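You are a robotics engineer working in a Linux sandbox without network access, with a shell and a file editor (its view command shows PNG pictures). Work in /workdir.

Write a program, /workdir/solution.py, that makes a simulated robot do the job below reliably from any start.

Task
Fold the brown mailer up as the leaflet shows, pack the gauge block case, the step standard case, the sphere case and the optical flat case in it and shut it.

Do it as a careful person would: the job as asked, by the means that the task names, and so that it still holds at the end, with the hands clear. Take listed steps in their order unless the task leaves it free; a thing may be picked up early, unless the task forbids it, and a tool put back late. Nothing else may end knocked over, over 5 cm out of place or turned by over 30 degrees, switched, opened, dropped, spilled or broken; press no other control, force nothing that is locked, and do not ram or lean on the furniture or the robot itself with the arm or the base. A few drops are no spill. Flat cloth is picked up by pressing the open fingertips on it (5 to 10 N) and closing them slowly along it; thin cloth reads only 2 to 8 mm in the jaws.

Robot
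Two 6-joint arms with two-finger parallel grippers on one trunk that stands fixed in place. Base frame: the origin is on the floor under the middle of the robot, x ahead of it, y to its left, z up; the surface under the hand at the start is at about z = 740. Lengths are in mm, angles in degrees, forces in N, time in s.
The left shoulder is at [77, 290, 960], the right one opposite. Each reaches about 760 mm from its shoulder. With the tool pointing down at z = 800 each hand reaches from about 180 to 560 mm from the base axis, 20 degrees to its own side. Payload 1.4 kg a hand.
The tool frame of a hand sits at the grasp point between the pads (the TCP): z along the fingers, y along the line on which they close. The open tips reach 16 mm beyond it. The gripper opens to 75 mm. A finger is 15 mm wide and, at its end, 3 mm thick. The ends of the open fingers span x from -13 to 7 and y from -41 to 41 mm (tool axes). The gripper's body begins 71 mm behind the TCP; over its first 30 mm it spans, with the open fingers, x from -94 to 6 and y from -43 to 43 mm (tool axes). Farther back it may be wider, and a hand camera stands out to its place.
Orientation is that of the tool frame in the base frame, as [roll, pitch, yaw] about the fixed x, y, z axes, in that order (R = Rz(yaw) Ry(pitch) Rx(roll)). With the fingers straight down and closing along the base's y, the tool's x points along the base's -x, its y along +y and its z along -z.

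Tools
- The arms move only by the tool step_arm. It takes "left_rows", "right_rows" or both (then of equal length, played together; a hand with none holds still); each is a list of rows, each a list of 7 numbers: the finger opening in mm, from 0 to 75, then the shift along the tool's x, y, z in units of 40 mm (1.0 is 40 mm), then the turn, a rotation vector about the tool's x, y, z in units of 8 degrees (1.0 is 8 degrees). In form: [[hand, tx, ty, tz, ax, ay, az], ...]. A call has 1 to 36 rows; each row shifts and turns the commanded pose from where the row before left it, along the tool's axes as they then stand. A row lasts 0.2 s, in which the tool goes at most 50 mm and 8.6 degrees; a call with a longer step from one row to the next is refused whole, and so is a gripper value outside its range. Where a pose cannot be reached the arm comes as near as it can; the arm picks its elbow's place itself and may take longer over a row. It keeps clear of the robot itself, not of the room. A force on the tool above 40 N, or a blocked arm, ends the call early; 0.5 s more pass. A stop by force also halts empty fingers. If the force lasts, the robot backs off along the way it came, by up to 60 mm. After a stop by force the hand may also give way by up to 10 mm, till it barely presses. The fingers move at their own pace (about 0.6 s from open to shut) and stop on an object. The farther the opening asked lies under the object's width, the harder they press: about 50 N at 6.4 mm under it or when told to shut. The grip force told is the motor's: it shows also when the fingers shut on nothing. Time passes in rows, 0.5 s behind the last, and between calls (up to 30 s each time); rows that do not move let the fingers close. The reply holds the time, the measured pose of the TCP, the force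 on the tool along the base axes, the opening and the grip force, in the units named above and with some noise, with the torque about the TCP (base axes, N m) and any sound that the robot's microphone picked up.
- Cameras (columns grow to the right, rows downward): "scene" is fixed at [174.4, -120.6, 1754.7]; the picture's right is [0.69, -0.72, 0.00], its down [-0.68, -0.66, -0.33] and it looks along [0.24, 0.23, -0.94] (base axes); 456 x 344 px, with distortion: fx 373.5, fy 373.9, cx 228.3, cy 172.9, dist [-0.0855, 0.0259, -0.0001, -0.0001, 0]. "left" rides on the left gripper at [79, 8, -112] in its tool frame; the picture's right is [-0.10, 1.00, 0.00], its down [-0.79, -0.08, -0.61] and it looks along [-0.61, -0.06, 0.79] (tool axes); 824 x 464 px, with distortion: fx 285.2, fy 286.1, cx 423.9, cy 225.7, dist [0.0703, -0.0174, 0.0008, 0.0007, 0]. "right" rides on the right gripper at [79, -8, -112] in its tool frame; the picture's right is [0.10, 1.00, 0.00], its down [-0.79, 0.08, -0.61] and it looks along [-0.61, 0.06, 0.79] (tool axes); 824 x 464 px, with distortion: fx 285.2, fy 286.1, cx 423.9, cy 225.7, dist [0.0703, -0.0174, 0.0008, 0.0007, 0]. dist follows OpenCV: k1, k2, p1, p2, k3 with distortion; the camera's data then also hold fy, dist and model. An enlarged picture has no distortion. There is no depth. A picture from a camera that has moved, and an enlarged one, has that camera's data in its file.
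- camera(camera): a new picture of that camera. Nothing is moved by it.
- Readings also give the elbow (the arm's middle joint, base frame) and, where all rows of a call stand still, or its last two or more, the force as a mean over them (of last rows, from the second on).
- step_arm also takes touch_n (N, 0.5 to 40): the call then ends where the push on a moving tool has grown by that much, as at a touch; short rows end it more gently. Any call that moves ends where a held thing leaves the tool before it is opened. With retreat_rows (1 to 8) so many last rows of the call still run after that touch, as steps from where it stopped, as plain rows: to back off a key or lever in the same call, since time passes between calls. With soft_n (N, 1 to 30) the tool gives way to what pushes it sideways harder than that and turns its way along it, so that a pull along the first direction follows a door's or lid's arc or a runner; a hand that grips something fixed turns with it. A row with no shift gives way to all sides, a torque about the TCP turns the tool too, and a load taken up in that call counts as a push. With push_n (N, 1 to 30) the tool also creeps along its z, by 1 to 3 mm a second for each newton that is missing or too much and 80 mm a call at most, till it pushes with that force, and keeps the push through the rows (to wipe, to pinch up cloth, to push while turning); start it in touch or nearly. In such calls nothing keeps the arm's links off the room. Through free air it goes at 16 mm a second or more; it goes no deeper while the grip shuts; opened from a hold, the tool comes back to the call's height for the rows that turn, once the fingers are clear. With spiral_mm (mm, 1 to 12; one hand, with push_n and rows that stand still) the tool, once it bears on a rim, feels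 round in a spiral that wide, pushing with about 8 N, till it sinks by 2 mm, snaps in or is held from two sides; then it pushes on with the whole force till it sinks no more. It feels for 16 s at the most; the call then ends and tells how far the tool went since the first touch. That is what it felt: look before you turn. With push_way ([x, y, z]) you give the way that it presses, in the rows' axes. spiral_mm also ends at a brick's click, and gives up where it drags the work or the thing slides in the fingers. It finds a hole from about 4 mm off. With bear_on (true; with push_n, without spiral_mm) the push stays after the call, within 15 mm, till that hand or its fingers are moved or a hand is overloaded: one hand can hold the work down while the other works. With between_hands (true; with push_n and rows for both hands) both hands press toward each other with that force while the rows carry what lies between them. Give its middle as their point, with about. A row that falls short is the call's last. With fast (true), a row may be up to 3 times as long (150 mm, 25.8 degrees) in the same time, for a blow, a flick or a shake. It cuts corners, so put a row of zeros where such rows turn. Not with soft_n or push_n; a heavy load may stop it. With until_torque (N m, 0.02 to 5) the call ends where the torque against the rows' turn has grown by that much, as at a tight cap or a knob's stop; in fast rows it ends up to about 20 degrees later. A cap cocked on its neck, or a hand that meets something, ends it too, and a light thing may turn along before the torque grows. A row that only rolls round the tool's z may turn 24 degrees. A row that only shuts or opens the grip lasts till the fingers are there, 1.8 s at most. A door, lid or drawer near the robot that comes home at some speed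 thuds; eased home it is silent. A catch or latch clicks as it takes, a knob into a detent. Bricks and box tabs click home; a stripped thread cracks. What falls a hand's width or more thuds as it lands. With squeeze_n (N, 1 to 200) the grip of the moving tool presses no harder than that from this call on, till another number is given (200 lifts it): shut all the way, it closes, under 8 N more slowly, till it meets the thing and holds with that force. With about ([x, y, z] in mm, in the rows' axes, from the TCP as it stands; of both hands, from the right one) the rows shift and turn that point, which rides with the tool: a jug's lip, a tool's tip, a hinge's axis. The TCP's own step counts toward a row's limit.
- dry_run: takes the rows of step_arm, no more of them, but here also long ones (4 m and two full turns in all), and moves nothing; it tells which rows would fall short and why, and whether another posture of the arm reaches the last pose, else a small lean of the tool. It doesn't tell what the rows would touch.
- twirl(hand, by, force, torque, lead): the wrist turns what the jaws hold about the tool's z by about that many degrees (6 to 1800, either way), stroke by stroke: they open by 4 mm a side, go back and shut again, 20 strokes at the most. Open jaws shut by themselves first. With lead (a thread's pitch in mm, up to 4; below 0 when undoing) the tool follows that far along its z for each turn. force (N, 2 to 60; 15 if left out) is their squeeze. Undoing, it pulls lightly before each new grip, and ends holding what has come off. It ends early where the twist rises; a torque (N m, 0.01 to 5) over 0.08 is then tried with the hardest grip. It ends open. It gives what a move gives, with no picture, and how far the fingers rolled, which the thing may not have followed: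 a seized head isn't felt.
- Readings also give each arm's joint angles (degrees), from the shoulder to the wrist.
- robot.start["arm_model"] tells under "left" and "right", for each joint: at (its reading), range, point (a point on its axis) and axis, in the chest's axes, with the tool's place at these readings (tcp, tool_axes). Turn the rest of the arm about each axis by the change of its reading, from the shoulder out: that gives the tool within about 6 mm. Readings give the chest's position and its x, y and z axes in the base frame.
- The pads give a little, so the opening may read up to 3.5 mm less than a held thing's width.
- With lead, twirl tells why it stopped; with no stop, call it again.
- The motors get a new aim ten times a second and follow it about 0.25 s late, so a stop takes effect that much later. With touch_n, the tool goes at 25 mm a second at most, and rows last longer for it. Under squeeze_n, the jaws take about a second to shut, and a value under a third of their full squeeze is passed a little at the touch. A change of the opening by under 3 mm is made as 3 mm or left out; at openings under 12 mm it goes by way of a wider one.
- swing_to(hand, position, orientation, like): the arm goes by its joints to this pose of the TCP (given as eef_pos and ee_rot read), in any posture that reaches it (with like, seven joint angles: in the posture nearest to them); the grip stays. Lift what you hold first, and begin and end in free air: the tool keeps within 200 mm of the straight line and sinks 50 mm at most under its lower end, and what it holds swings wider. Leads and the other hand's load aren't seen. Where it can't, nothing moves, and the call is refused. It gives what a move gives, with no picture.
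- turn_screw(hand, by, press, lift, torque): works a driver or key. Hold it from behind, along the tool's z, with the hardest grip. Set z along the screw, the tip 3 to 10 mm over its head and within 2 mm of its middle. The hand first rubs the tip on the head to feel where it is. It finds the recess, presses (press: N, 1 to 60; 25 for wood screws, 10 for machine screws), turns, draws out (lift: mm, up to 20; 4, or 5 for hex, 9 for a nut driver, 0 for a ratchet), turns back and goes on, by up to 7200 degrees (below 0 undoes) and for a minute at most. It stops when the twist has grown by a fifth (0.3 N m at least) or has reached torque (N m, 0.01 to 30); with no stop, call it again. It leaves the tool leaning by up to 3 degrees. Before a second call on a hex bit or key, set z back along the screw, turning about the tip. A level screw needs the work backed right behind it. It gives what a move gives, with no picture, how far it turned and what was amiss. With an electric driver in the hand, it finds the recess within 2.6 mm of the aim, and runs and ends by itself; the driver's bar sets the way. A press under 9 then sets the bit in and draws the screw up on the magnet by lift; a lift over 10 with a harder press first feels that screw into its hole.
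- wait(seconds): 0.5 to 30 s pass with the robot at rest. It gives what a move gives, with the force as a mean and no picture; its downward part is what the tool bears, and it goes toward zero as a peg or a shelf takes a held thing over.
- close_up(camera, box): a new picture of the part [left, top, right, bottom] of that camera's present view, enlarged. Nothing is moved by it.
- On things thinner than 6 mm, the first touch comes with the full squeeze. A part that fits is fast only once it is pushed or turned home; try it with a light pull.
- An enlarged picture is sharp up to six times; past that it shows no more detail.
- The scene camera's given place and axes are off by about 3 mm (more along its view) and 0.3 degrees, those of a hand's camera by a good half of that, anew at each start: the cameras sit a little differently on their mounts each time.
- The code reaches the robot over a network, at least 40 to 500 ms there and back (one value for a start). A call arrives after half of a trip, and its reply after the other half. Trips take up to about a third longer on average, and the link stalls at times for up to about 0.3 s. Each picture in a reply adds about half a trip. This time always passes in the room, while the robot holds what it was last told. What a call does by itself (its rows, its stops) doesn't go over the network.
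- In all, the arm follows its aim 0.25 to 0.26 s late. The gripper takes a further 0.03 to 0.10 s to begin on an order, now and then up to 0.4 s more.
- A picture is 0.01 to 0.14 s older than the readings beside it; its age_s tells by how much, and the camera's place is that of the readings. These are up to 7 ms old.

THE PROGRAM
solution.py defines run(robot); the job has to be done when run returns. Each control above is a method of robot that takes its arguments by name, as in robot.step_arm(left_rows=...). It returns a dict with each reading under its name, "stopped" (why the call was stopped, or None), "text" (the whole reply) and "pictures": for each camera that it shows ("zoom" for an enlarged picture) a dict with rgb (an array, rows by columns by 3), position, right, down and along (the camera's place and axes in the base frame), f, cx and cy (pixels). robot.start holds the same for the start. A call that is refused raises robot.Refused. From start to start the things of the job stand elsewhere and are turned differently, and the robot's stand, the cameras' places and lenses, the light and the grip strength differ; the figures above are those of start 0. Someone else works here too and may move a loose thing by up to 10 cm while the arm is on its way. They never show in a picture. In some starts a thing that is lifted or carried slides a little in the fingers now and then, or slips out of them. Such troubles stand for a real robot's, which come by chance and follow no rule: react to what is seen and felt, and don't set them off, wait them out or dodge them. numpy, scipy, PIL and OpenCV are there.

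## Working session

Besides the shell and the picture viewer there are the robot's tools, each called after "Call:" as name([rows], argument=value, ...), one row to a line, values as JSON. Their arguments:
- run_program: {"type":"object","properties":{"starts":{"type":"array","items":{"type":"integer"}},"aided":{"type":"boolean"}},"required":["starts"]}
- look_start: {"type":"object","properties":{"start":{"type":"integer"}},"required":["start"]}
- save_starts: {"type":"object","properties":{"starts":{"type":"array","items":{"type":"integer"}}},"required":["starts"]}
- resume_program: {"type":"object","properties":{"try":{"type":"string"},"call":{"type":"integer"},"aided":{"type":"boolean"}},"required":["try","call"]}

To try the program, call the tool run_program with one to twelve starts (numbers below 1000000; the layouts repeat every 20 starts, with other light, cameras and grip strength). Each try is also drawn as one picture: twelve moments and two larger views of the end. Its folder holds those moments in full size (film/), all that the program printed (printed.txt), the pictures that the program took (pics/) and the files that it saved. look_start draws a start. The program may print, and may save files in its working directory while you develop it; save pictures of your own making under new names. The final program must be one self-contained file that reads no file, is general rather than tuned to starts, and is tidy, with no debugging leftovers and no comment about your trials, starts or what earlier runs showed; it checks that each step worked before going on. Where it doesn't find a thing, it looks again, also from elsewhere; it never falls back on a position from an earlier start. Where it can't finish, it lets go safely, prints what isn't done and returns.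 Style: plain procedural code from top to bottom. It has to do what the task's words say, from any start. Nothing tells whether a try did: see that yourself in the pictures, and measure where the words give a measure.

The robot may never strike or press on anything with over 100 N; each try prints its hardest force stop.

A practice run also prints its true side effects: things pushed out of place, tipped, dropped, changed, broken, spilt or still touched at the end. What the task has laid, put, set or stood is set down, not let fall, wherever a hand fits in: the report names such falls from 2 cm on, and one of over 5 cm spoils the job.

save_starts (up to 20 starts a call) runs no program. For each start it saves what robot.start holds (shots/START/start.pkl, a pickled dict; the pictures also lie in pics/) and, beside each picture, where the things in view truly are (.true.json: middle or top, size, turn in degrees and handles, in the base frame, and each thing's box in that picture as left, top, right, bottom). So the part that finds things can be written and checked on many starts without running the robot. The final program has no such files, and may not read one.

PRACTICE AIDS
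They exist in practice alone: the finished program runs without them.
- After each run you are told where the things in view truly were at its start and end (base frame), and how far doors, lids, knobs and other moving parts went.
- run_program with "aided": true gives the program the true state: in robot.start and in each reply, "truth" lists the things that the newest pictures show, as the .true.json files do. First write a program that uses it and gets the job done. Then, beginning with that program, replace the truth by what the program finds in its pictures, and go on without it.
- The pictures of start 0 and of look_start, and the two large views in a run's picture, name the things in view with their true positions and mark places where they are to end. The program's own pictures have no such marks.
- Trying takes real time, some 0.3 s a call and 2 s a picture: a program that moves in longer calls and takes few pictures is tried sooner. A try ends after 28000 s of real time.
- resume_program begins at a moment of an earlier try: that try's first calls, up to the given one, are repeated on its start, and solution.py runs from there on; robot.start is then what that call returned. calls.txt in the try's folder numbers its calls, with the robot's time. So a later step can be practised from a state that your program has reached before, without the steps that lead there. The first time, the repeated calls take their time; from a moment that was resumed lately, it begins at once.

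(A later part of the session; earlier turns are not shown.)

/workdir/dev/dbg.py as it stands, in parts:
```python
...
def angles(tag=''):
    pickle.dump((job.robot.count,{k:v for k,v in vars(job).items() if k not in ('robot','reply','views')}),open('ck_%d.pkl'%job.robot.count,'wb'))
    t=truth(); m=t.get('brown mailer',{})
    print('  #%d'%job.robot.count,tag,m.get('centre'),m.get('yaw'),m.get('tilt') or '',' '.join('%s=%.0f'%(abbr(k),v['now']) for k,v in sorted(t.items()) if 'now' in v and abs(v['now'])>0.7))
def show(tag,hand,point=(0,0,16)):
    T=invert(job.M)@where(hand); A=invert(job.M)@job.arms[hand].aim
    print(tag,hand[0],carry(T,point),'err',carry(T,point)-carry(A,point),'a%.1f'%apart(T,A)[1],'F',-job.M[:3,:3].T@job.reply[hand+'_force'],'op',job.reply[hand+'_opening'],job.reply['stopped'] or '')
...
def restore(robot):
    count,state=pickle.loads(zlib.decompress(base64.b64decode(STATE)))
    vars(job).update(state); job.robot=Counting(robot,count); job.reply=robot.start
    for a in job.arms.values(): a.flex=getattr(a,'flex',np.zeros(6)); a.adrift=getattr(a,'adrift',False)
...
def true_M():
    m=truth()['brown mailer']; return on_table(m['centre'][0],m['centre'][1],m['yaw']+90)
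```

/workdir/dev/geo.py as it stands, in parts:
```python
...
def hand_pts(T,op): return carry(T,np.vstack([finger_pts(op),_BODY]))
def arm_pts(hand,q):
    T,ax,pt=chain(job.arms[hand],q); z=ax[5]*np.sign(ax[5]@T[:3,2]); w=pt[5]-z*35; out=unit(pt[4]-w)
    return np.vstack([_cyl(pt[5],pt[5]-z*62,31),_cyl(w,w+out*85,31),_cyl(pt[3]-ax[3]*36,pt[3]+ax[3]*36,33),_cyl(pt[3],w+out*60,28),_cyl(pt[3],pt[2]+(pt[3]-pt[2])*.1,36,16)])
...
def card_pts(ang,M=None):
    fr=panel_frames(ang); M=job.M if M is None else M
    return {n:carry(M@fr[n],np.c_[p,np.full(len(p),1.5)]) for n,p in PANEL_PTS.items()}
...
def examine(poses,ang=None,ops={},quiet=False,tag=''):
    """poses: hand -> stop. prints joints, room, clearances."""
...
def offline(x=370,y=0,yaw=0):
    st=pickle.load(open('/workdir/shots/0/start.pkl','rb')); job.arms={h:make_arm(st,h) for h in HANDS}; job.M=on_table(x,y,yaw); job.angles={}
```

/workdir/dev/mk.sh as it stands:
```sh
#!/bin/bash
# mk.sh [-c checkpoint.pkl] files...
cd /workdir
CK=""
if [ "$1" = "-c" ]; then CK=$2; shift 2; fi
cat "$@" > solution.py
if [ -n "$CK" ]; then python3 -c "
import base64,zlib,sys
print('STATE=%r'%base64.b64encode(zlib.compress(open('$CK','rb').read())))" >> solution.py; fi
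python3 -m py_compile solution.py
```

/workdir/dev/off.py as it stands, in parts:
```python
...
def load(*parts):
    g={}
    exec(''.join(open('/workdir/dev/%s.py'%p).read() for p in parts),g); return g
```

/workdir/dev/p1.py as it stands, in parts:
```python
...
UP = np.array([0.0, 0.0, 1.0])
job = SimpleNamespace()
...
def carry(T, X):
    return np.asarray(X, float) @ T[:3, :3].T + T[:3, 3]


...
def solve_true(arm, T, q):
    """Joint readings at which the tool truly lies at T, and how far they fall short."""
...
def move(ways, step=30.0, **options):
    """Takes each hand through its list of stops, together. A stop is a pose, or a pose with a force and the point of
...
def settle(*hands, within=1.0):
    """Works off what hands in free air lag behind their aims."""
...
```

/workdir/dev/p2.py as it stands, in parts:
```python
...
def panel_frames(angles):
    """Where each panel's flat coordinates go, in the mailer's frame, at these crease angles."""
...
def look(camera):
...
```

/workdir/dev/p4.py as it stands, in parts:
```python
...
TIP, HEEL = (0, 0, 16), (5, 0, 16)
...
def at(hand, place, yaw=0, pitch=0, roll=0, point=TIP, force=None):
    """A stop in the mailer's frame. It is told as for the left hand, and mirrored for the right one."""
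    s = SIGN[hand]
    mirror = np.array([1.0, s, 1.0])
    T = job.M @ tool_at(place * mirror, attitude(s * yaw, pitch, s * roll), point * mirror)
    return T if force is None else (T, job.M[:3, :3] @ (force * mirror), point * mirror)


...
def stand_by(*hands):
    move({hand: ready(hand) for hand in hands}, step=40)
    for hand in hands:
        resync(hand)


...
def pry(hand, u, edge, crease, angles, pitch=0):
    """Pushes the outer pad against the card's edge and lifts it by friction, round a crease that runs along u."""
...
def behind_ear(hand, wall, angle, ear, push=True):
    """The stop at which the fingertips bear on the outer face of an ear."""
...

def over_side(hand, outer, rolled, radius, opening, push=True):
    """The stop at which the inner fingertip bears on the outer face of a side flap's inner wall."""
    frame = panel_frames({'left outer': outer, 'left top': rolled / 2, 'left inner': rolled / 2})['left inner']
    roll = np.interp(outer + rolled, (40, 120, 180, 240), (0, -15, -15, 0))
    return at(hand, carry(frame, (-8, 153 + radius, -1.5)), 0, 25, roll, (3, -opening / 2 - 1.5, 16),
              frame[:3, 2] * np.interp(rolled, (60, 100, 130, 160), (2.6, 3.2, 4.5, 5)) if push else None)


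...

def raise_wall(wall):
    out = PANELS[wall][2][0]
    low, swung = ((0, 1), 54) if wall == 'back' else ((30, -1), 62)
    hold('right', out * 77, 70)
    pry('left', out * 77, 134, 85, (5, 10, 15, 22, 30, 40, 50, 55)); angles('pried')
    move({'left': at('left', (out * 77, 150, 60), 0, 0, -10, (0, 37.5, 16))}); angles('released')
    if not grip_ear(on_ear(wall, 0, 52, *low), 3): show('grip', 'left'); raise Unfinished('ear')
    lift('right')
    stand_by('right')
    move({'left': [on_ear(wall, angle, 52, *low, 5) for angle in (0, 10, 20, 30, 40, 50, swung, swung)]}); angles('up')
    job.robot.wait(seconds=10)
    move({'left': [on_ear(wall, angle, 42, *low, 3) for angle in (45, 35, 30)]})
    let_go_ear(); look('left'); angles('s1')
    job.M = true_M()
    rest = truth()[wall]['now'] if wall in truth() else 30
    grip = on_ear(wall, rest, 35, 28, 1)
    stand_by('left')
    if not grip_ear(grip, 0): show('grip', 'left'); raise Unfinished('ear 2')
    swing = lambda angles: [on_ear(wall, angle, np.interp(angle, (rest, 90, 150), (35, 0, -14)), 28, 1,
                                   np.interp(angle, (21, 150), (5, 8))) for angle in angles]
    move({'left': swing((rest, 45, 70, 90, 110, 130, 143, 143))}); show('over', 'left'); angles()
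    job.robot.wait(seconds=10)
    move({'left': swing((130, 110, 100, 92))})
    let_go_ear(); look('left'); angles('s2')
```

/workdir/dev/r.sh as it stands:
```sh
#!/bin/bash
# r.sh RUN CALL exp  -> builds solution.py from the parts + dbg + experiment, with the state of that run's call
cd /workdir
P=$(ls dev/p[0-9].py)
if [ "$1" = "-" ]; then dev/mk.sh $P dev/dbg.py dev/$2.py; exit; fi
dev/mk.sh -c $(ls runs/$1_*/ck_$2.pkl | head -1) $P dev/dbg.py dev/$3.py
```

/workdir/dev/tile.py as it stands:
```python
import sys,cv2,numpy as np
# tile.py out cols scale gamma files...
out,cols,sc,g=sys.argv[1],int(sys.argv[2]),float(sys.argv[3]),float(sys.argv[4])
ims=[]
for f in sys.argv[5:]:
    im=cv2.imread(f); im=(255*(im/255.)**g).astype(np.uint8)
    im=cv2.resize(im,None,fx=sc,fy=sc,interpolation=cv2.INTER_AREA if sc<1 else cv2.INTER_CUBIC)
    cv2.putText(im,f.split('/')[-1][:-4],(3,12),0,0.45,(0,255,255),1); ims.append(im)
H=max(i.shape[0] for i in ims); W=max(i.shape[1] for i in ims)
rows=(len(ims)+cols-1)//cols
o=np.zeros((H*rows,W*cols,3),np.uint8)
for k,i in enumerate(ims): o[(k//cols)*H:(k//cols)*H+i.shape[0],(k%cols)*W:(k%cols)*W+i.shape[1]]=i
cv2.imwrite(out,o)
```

Call:
resume_program(try="038_start0", call=277, aided=true)

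```text
start 0: the program ran to its end; ended at 611 s after 14 calls; force stops 0; side effects: cal box is still touched; cal box left side is still touched; cal box left inner is still touched; picture: runs/039_start0/film.png
truly, at the start (base frame, mm): brown mailer middle [403.0, 18.0, 741.0], turned -92.0 degrees; gauge block case middle [297.0, 298.0, 750.0], turned -86.0 degrees; brown mailer inside top [407.0, 18.0, 743.0], turned -92.0 degrees; step standard case middle [411.0, 315.0, 749.0], turned 153.0 degrees; sphere case middle [566.0, -237.0, 752.0], turned 96.0 degrees; optical flat case middle [372.0, -298.0, 749.0], turned -82.0 degrees; brown mailer right front ear middle [317.0, -87.0, 741.0], turned to -0.0 degrees (shut 90.0, open 0.0); brown mailer right wall top middle [397.0, -132.0, 741.0], turned to 0.0 degrees (shut 90.0, open 0.0); brown mailer right inner wall middle [395.0, -163.0, 741.0], turned to 0.0 degrees (shut 90.0, open 0.0); brown mailer right outer wall middle [398.0, -99.0, 741.0], turned to -0.0 degrees (shut 90.0, open 0.0); brown mailer left front ear middle [326.0, 130.0, 741.0], turned to -0.0 degrees (shut 90.0, open 0.0); brown mailer front wall middle [321.0, 22.0, 741.0], turned to 0.0 degrees (shut 90.0, open 0.0); brown mailer left outer wall middle [408.0, 136.0, 741.0], turned to -0.0 degrees (shut 90.0, open 0.0); brown mailer left wall top middle [410.0, 168.0, 741.0], turned to 0.0 degrees (shut 90.0, open 0.0); brown mailer left inner wall middle [411.0, 200.0, 741.0], turned to 0.0 degrees (shut 90.0, open 0.0); brown mailer right back ear middle [480.0, -94.0, 741.0], turned to 0.0 degrees (shut 90.0, open 0.0)
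truly, at the end (base frame, mm): brown mailer middle [390.0, 2.0, 741.0], turned -95.0 degrees; gauge block case middle [297.0, 298.0, 750.0], turned -86.0 degrees; brown mailer inside top [394.0, 2.0, 743.0], turned -95.0 degrees; step standard case middle [411.0, 315.0, 749.0], turned 153.0 degrees; sphere case middle [566.0, -237.0, 752.0], turned 96.0 degrees; optical flat case middle [372.0, -298.0, 749.0], turned -82.0 degrees; brown mailer left inner wall middle [395.0, 69.0, 785.0], turned to 112.2 degrees (shut 90.0, open 0.0); brown mailer left wall top middle [397.0, 89.0, 803.0], turned to 25.6 degrees (shut 90.0, open 0.0); brown mailer left outer wall middle [397.0, 90.0, 771.0], turned to 89.4 degrees (shut 90.0, open 0.0); brown mailer left front ear middle [359.0, 90.0, 774.0], turned to 89.8 degrees (shut 90.0, open 0.0); brown mailer right front ear middle [345.0, -79.0, 774.0], turned to 89.8 degrees (shut 90.0, open 0.0); brown mailer left back ear middle [439.0, 84.0, 776.0], turned to 89.2 degrees (shut 90.0, open 0.0); brown mailer right back ear middle [425.0, -87.0, 776.0], turned to 87.2 degrees (shut 90.0, open 0.0); brown mailer right outer wall middle [380.0, -115.0, 742.0], turned to 0.1 degrees (shut 90.0, open 0.0); brown mailer front wall middle [329.0, 7.0, 769.0], turned to 75.2 degrees (shut 90.0, open 0.0); brown mailer back wall middle [454.0, -3.0, 769.0], turned to 68.3 degrees (shut 90.0, open 0.0)
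truly, parts that move: brown mailer right front ear turns from 90 (shut) to 0 (open) degrees: -0 at the start, -0 to 89.9 on the way, 89.8 at the end; brown mailer right wall top turns from 90 (shut) to 0 (open) degrees: 0 at the start, 0 to 0 on the way, 0 at the end; brown mailer right inner wall turns from 90 (shut) to 0 (open) degrees: 0 at the start, 0 to 0 on the way, 0 at the end; brown mailer right outer wall turns from 90 (shut) to 0 (open) degrees: -0 at the start, -0 to 0.1 on the way, 0.1 at the end; brown mailer left front ear turns from 90 (shut) to 0 (open) degrees: -0 at the start, -0 to 91.4 on the way, 89.8 at the end; brown mailer front wall turns from 90 (shut) to 0 (open) degrees: 0 at the start, 0 to 75.2 on the way, 75.2 at the end; brown mailer left outer wall turns from 90 (shut) to 0 (open) degrees: -0 at the start, -0 to 89.8 on the way, 89.4 at the end; brown mailer left wall top turns from 90 (shut) to 0 (open) degrees: 0 at the start, 0 to 28.8 on the way, 25.6 at the end
(90, 166, 38, 24) l [-1.7 66.2 42. ] err [ 6.3 -3.3 17.7] a1.9 F [ 1.8  1.6 -9.4] op 26.4 
  #279  [390.0, 2.0, 741.0] -95.0  back=68 front=75 Lbaear=89 Lfrear=90 Linn=117 Lout=90 Ltop=24 Rbaear=87 Rfrear=90
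(90, 172, 38, 18) l [-1.4 70.3 41.7] err [ 6.6 -2.9 18.9] a1.8 F [  4.    1.1 -12. ] op 23.8 
  #281  [390.0, 2.0, 741.0] -95.0  back=68 front=75 Lbaear=89 Lfrear=90 Linn=117 Lout=90 Ltop=26 Rbaear=87 Rfrear=90
(90, 177, 38, 13) l [-1.4 73.1 41.6] err [ 6.6 -3.5 19.6] a1.8 F [  4.8   1.9 -10.2] op 23.3 
  #283  [390.0, 2.0, 741.0] -95.0  back=68 front=75 Lbaear=89 Lfrear=90 Linn=116 Lout=90 Ltop=27 Rbaear=87 Rfrear=90
pinch l [-0.  80.2 42.8] err [ 5.3 -4.3 19.9] a2.2 F [ 2.8 -1.5 -9.4] op 23.1 
  #286 pinched [390.0, 2.0, 741.0] -95.0  back=68 front=75 Lbaear=89 Lfrear=90 Linn=116 Lout=90 Ltop=28 Rbaear=87 Rfrear=90
  #290 open [390.0, 2.0, 741.0] -95.0  back=68 front=75 Lbaear=89 Lfrear=90 Linn=112 Lout=89 Ltop=26 Rbaear=87 Rfrear=90
```

```bash
cd /workdir; python3 dev/tile.py /tmp/t.png 2 1 0.6 $(ls runs/039_start0/pics/*zoom*.png | tail -2)
```

```text
(no output)
```

View /tmp/t.png

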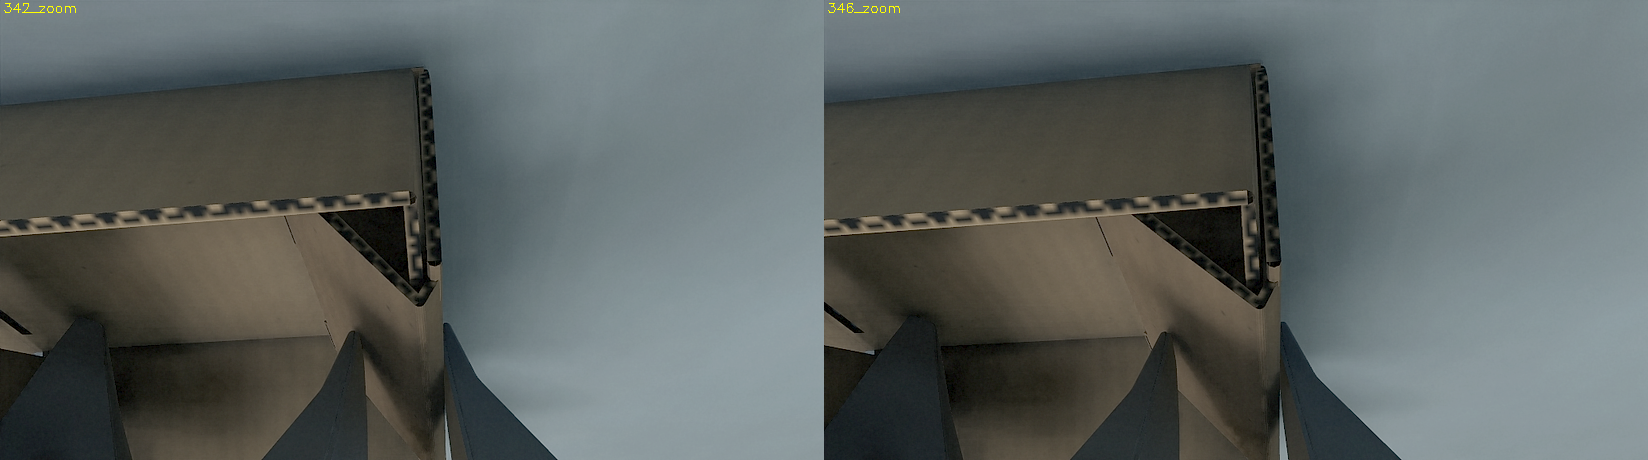

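```bash
cd /workdir
cat > /tmp/a.py <<'E'
import sys; sys.path.insert(0,'/workdir/dev'); from off import *; globals().update(load('p1','p2','p4','dbg','geo'))
offline(390,0,0)
def clear(stop,ang,names,op=0,hand='left'):
    T=stop[0] if isinstance(stop,tuple) else stop
    q=solve_true(job.arms[hand],T,Q0)[0]; tr=cKDTree(np.vstack([hand_pts(T,op),arm_pts(hand,q)])); P=card_pts(ang)
    return min(tr.query(P[n])[0].min()-1.5 for n in names)
for wall in (72,82):
    print(wall,[(e,round(clear(behind_ear('left','back',82,e),{'back':wall},['left wing','lid']))) for e in (-18,0,10,22,33,45,55,67,90,110,130,155)])
H=at('left',(-12,35,3),0,22,-15,HEEL,(0,0,-14))
for back,lid,u,w in ((72,0,135,230),(72,0,130,180),(90,12,22,188)):
  for yaw,pitch in ((0,20),(-20,25)):
    examine({'right':at('right',(u,30,w),yaw,pitch,0,HEEL),'left':H},{'back':back,'lid':lid},tag=str((u,w,yaw)))
E
python3 /tmp/a.py | sed 's/l q\[.*} |//'
```

```text
72 [(-18, 8), (0, 6), (10, 11), (22, 9), (33, 15), (45, 26), (55, 29), (67, 30), (90, 31), (110, 30), (130, 25), (155, 15)]
82 [(-18, 14), (0, 6), (10, 11), (22, 10), (33, 3), (45, 10), (55, 8), (67, 12), (90, 14), (110, 14), (130, 11), (155, 3)]
(135, 230, 0) r q[31, 53, 30, 76, 99, 29] room -28 off 24/4 tab 242 x 364 {} |  hands 74 cmd 108
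(135, 230, -20) r q[30, 52, 30, 73, 94, 10] room -16 off 12/1 tab 242 x 368 {} |  hands 91 cmd 125
(130, 180, 0) r q[31, 57, 30, 75, 100, 29] room -16 off 12/1 tab 192 x 371 {'tuck': -1} |  hands 37 cmd 80
(130, 180, -20) r q[31, 53, 37, 65, 94, 10] room 23 off 8/1 tab 192 x 371 {'tuck': 0} |  hands 65 cmd 102
(22, 188, 0) r q[38, 33, 68, 63, 101, 37] room 25 off 8/1 tab 200 x 271 {'tuck': 1} |  hands 21 cmd 58
(22, 188, -20) r q[38, 26, 80, 50, 97, 17] room 38 off 8/1 tab 200 x 263 {'tuck': -1} |  hands 30 cmd 58
```

```bash
cd /workdir; python3 - <<'E'
s=open('dev/p4.py').read()
i,j=s.index("def over_side"),s.index("def raise_wall")
s=s[:i]+'''def over_side(hand, outer, rolled, opening, push=True):
    """The stop at which the inner fingertip bears on the outer face of a side flap's inner wall."""
    top = max(20, rolled - 115)
    frame = panel_frames({'left outer': outer, 'left top': top, 'left inner': rolled - top})['left inner']
    roll = np.interp(outer + rolled, (40, 120, 180, 240), (0, -15, -15, 0))
    return at(hand, carry(frame, (-8, 190, -1.5)), 0, 22, roll, (3, -opening / 2 - 1.5, 16),
              frame[:3, 2] * np.interp(rolled, (60, 130), (2.6, 3.8)) if push else None)


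def nudge_front(hand):
    """Pushes the front wall upright from outside, so that its crease comes to rest as far forward as it can."""
    spot = lambda u, w, force=None: at(hand, (u, 55, w), -35, 35, 0, TIP, force)
    job.arms[hand].grip = 0
    move({hand: [spot(-95, 110), spot(-90, 38)]})
    move({hand: [spot(-70, 38, (0.5, 0, 0)), spot(-61, 38, (1.5, 0, 0)), spot(-61, 38, (1.5, 0, 0))]}, step=10); show('nudge', hand); angles()
    move({hand: [spot(-90, 38), spot(-95, 110)]})


def nudge_back(hand, angle):
    """Pulls the back wall upright by the lid's far end."""
    spot = lambda u, v, w=183: at(hand, (u, v, w), -90, 55)
    lean = 54 + 185 / np.tan(np.radians(angle))
    job.arms[hand].grip = 75
    move({hand: [spot(lean - 20, 170, 200), spot(lean, 110), spot(lean, 50)]})
    move({hand: [spot(-15, 50), spot(-15, 50)]}, step=20); show('pull', hand); angles()
    move({hand: [spot(62, 50), spot(62, 110), spot(30, 170, 200)]})


'''+s[j:]
open('dev/p4.py','w').write(s)
E
cat > dev/e21.py <<'E'
def side(hand):
    pry(hand,-8,208,150,(5,10,15,22,30,45,60,75,90),15); look(hand); angles('pried')
    job.arms[hand].grip=55
    move({hand:[at(hand,(-8,190,90),0,15,-10,(3,37.5,16)),at(hand,(-8,235,90),0,22,0,(3,-29,16)),at(hand,(-8,222,12),0,22,0,(3,-29,16))]}); settle(hand); look(hand); angles('released')
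    move({hand:[over_side(hand,a,f,55) for a,f in ((0,60),(30,60),(60,65),(88,75),(92,95))]},step=15); show('up',hand,(3,-29,16)); angles()
    for f,op in ((110,50),(122,45),(134,38)):
        job.arms[hand].grip=op
        move({hand:over_side(hand,90,f,op)},step=8); show(str(f),hand,(3,-op/2-1.5,16)); angles()
    job.arms[hand].grip=0
    for v,w,F in ((74,34,5),(78,30,7),(82,27,9),(84,25,11),(84,22,14),(84,18,16)):
        move({hand:[at(hand,(-8,v,w),0,22,0,(3,0,16),(0,0,-F))]*3},step=8,squeeze_n=6); show(str((v,w)),hand,(3,0,16)); angles()
    job.robot.close_up(camera=hand,box=[280,0,560,260])
def run(robot):
    restore(robot)
    job.M=true_M()
    stand_by('right'); nudge_back('right',71); stand_by('right'); nudge_front('right'); stand_by('right'); look('right'); angles('nudged')
    T=job.arms['left'].aim; move({'left':(T,-20*UP,HEEL)},step=12)
    side('right')
E
dev/r.sh 037 221 e21
```

```text
(no output)
```

Call:
resume_program(try="037_start0", call=221, aided=true)

```text
start 0: the program ran to its end; ended at 552 s after 35 calls; force stops 0; side effects: cal box is still touched; cal box right side is still touched; cal box right inner is still touched; picture: runs/040_start0/film.png
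truly, at the start (base frame, mm): brown mailer middle [403.0, 18.0, 741.0], turned -92.0 degrees; gauge block case middle [297.0, 298.0, 750.0], turned -86.0 degrees; brown mailer inside top [407.0, 18.0, 743.0], turned -92.0 degrees; step standard case middle [411.0, 315.0, 749.0], turned 153.0 degrees; sphere case middle [566.0, -237.0, 752.0], turned 96.0 degrees; optical flat case middle [372.0, -298.0, 749.0], turned -82.0 degrees; brown mailer right front ear middle [317.0, -87.0, 741.0], turned to -0.0 degrees (shut 90.0, open 0.0); brown mailer right wall top middle [397.0, -132.0, 741.0], turned to 0.0 degrees (shut 90.0, open 0.0); brown mailer right inner wall middle [395.0, -163.0, 741.0], turned to 0.0 degrees (shut 90.0, open 0.0); brown mailer right outer wall middle [398.0, -99.0, 741.0], turned to -0.0 degrees (shut 90.0, open 0.0); brown mailer left front ear middle [326.0, 130.0, 741.0], turned to -0.0 degrees (shut 90.0, open 0.0); brown mailer front wall middle [321.0, 22.0, 741.0], turned to 0.0 degrees (shut 90.0, open 0.0); brown mailer left outer wall middle [408.0, 136.0, 741.0], turned to -0.0 degrees (shut 90.0, open 0.0); brown mailer left wall top middle [410.0, 168.0, 741.0], turned to 0.0 degrees (shut 90.0, open 0.0); brown mailer left inner wall middle [411.0, 200.0, 741.0], turned to 0.0 degrees (shut 90.0, open 0.0); brown mailer right back ear middle [480.0, -94.0, 741.0], turned to 0.0 degrees (shut 90.0, open 0.0)
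truly, at the end (base frame, mm): brown mailer middle [396.0, -1.0, 741.0], turned -88.0 degrees; gauge block case middle [297.0, 298.0, 750.0], turned -86.0 degrees; brown mailer inside top [400.0, 0.0, 743.0], turned -88.0 degrees; step standard case middle [411.0, 315.0, 749.0], turned 153.0 degrees; sphere case middle [566.0, -237.0, 752.0], turned 96.0 degrees; optical flat case middle [372.0, -298.0, 749.0], turned -82.0 degrees; brown mailer right front ear middle [365.0, -87.0, 772.0], turned to 89.8 degrees (shut 90.0, open 0.0); brown mailer right outer wall middle [399.0, -89.0, 771.0], turned to 90.3 degrees (shut 90.0, open 0.0); brown mailer right inner wall middle [399.0, -82.0, 773.0], turned to 111.0 degrees (shut 90.0, open 0.0); brown mailer right wall top middle [399.0, -85.0, 801.0], turned to 69.0 degrees (shut 90.0, open 0.0); brown mailer left front ear middle [359.0, 83.0, 772.0], turned to 90.0 degrees (shut 90.0, open 0.0); brown mailer right back ear middle [433.0, -84.0, 771.0], turned to 89.8 degrees (shut 90.0, open 0.0); brown mailer front wall middle [339.0, -2.0, 770.0], turned to 82.0 degrees (shut 90.0, open 0.0); brown mailer left back ear middle [427.0, 86.0, 771.0], turned to 87.7 degrees (shut 90.0, open 0.0); brown mailer back wall middle [453.0, 1.0, 771.0], turned to 84.2 degrees (shut 90.0, open 0.0); brown mailer left outer wall middle [393.0, 117.0, 742.0], turned to 0.1 degrees (shut 90.0, open 0.0)
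truly, parts that move: brown mailer right front ear turns from 90 (shut) to 0 (open) degrees: -0 at the start, -6.2 to 147.4 on the way, 89.8 at the end; brown mailer right wall top turns from 90 (shut) to 0 (open) degrees: 0 at the start, -0.3 to 70.4 on the way, 69 at the end; brown mailer right inner wall turns from 90 (shut) to 0 (open) degrees: 0 at the start, 0 to 111 on the way, 111 at the end; brown mailer right outer wall turns from 90 (shut) to 0 (open) degrees: -0 at the start, -0.1 to 91.6 on the way, 90.3 at the end; brown mailer left front ear turns from 90 (shut) to 0 (open) degrees: -0 at the start, -10 to 151.1 on the way, 90 at the end; brown mailer front wall turns from 90 (shut) to 0 (open) degrees: 0 at the start, -0.1 to 138 on the way, 82 at the end; brown mailer left outer wall turns from 90 (shut) to 0 (open) degrees: -0 at the start, -0 to 0.8 on the way, 0.1 at the end; brown mailer left wall top turns from 90 (shut) to 0 (open) degrees: 0 at the start, -0.2 to 0 on the way, -0.1 at the end
-88.0  back=81 front=82 Lbaear=88 Lfrear=90 Lwin=1 lid=1 Rbaear=85 Rfrear=88
settled r [  -7.6 -139.7   22.8] err [ 0.4  0.4 -0.2] a0.3 F [ 0.4 -0.3  0.4] op 74.6 
landed r [  -5.5 -140.2   13.8] err [ 2.5 -0.1  0.7] a0.4 F [ 0.2  1.  -5.5] op 74.6 
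  #240 pried [396.0, 0.0, 741.0] -88.0  back=81 front=82 Lbaear=88 Lfrear=90 Rbaear=85 Rfrear=88 Rinn=31 Rtop=35
  #245 released [396.0, 0.0, 741.0] -88.0  back=81 front=82 Lbaear=88 Lfrear=90 lid=1 Rfrear=88 Rinn=15 Rtop=16
up r [  -8.9 -110.5   50.1] err [-0.9 -7.5 -0.9] a1.4 F [ 2.1  1.4 -3.1] op 55.0 
  #246  [396.0, 0.0, 741.0] -88.0  back=81 front=82 Lbaear=88 Lfrear=90 Rbaear=87 Rfrear=88 Rinn=40 Rout=72 Rtop=70
110 r [  -7.7 -104.7   51.2] err [ 0.3 -2.3  4.3] a0.3 F [-0.2 -0.8 -3.5] op 50.2 
  #247  [396.0, 0.0, 741.0] -88.0  back=81 front=82 Lbaear=88 Lfrear=90 Rbaear=93 Rfrear=88 Rinn=41 Rout=74 Rtop=68
122 r [  -6.7 -101.4   51.2] err [ 1.3 -0.8  8.2] a0.6 F [ 1.  -1.1 -5.4] op 45.3 
  #248  [396.0, 0.0, 741.0] -88.0  back=82 front=82 Lbaear=88 Lfrear=90 Rbaear=99 Rfrear=88 Rinn=49 Rout=79 Rtop=62
134 r [ -6.  -97.5  51.5] err [ 2.   0.6 12. ] a1.1 F [ 1.3 -1.1 -8.4] op 38.7 
  #249  [396.0, 0.0, 741.0] -88.0  back=82 front=82 Lbaear=88 Lfrear=90 Rbaear=103 Rfrear=88 Rinn=58 Rout=83 Rtop=56
(74, 34) r [ -6.8 -70.9  48.2] err [ 1.2  3.1 14.2] a1.1 F [  1.4   0.8 -11.2] op 33.0 
  #250  [396.0, 0.0, 741.0] -88.0  back=85 front=82 Lbaear=88 Lfrear=90 Rbaear=114 Rfrear=100 Rinn=88 Rout=92 Rtop=33
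(78, 30) r [ -5.5 -72.8  47. ] err [ 2.5  5.2 17. ] a1.1 F [  2.5   1.3 -15.5] op 32.1 
  #251  [396.0, 0.0, 741.0] -88.0  back=85 front=82 Lbaear=88 Lfrear=90 Rbaear=112 Rfrear=100 Rinn=91 Rout=92 Rtop=32
(82, 27) r [-21.1 -85.    7.3] err [-13.1  -3.  -19.7] a3.1 F [-1.1 -3.7  0.4] op 20.9 
  #252  [396.0, 0.0, 741.0] -88.0  back=84 front=82 Lbaear=88 Lfrear=90 Rbaear=89 Rfrear=89 Rinn=105 Rout=89 Rtop=70
(84, 25) r [-20.8 -85.2   6. ] err [-12.8  -1.2 -19. ] a3.1 F [-3.6 -2.9 -3.9] op 8.8 
  #253  [396.0, 0.0, 741.0] -88.0  back=84 front=82 Lbaear=88 Lfrear=90 Rbaear=90 Rfrear=90 Rinn=111 Rout=90 Rtop=69
(84, 22) r [-20.6 -85.5   5.9] err [-12.6  -1.5 -16.1] a3.0 F [-0.1 -2.6 -7.5] op 8.8 
  #254  [396.0, 0.0, 741.0] -88.0  back=84 front=82 Lbaear=88 Lfrear=90 Rbaear=90 Rfrear=90 Rinn=111 Rout=90 Rtop=69
(84, 18) r [-20.6 -85.6   5.7] err [-12.6  -1.6 -12.3] a2.9 F [  1.1  -0.8 -13.2] op 8.8 
  #255  [396.0, 0.0, 741.0] -88.0  back=84 front=82 Lbaear=88 Lfrear=90 Rbaear=90 Rfrear=90 Rinn=111 Rout=90 Rtop=69
```

```bash
cd /workdir; head -5 runs/040_start0/printed.txt | cut -c1-170; python3 dev/tile.py /tmp/t.png 3 0.7 0.6 $(ls runs/040_start0/pics/*.png | tail -3)
```

```text
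NOTE 224 the left forearm leant on something, up to 5 N : 
pull r [  9.2 -50.4 186.6] err [24.2 -0.4  3.6] a6.0 F [-4.1  0.5  1.4] op 74.8 
  #224  [396.0, 0.0, 741.0] -88.0  back=89 front=74 Lbaear=88 Lfrear=90 lid=3 Rfrear=88 tuck=1
NOTE 225 the left forearm leant on something, up to 5 N : 
nudge r [-61.3 -52.1  39.9] err [-0.3  2.9  1.9] a0.5 F [1.  0.5 0.2] op 0.0 
```

View /tmp/t.png

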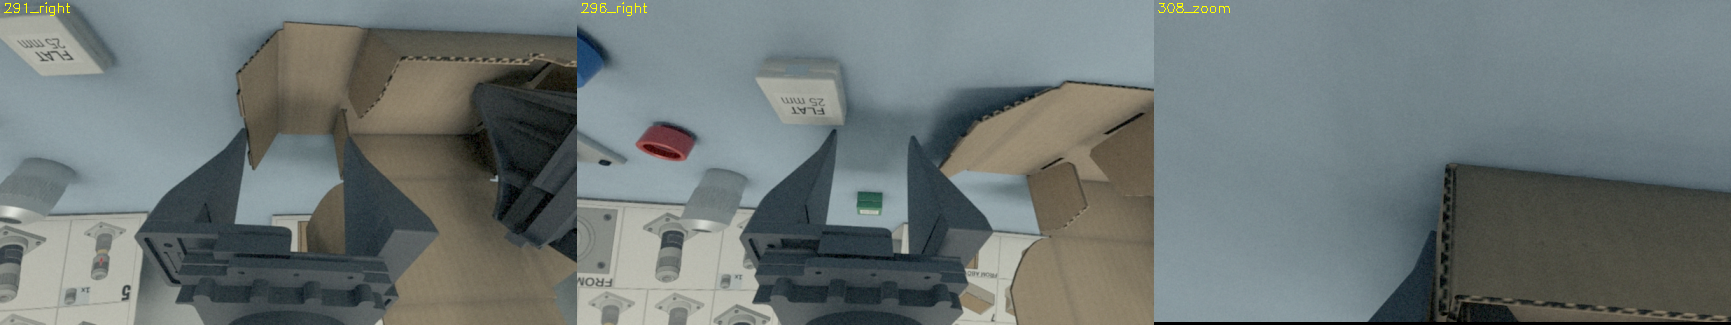

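```bash
cd /workdir; ls; ls dev; cat dev/r.sh
```

```text
__pycache__
dev
pics
runs
shots
solution.py
start0
calib1.py
calib2.py
calib3.py
calib_fit.pkl
card.py
colors.py
dbg.py
e1.py
e10.py
e11.py
e12.py
e13.py
e14.py
e15.py
e16.py
e17.py
e18.py
e19.py
e2.py
e20.py
e21.py
e3.py
e4.py
e5.py
e6.py
e7.py
e7b.py
e8.py
e9.py
geo.py
gripview.py
kin.py
lib0.py
mk.sh
mosaic.py
off.py
p1.py
p2.py
p4.py
r.sh
tile.py
#!/bin/bash
# r.sh RUN CALL exp  -> builds solution.py from the parts + dbg + experiment, with the state of that run's call
cd /workdir
P=$(ls dev/p[0-9].py)
if [ "$1" = "-" ]; then dev/mk.sh $P dev/dbg.py dev/$2.py; exit; fi
dev/mk.sh -c $(ls runs/$1_*/ck_$2.pkl | head -1) $P dev/dbg.py dev/$3.py
```

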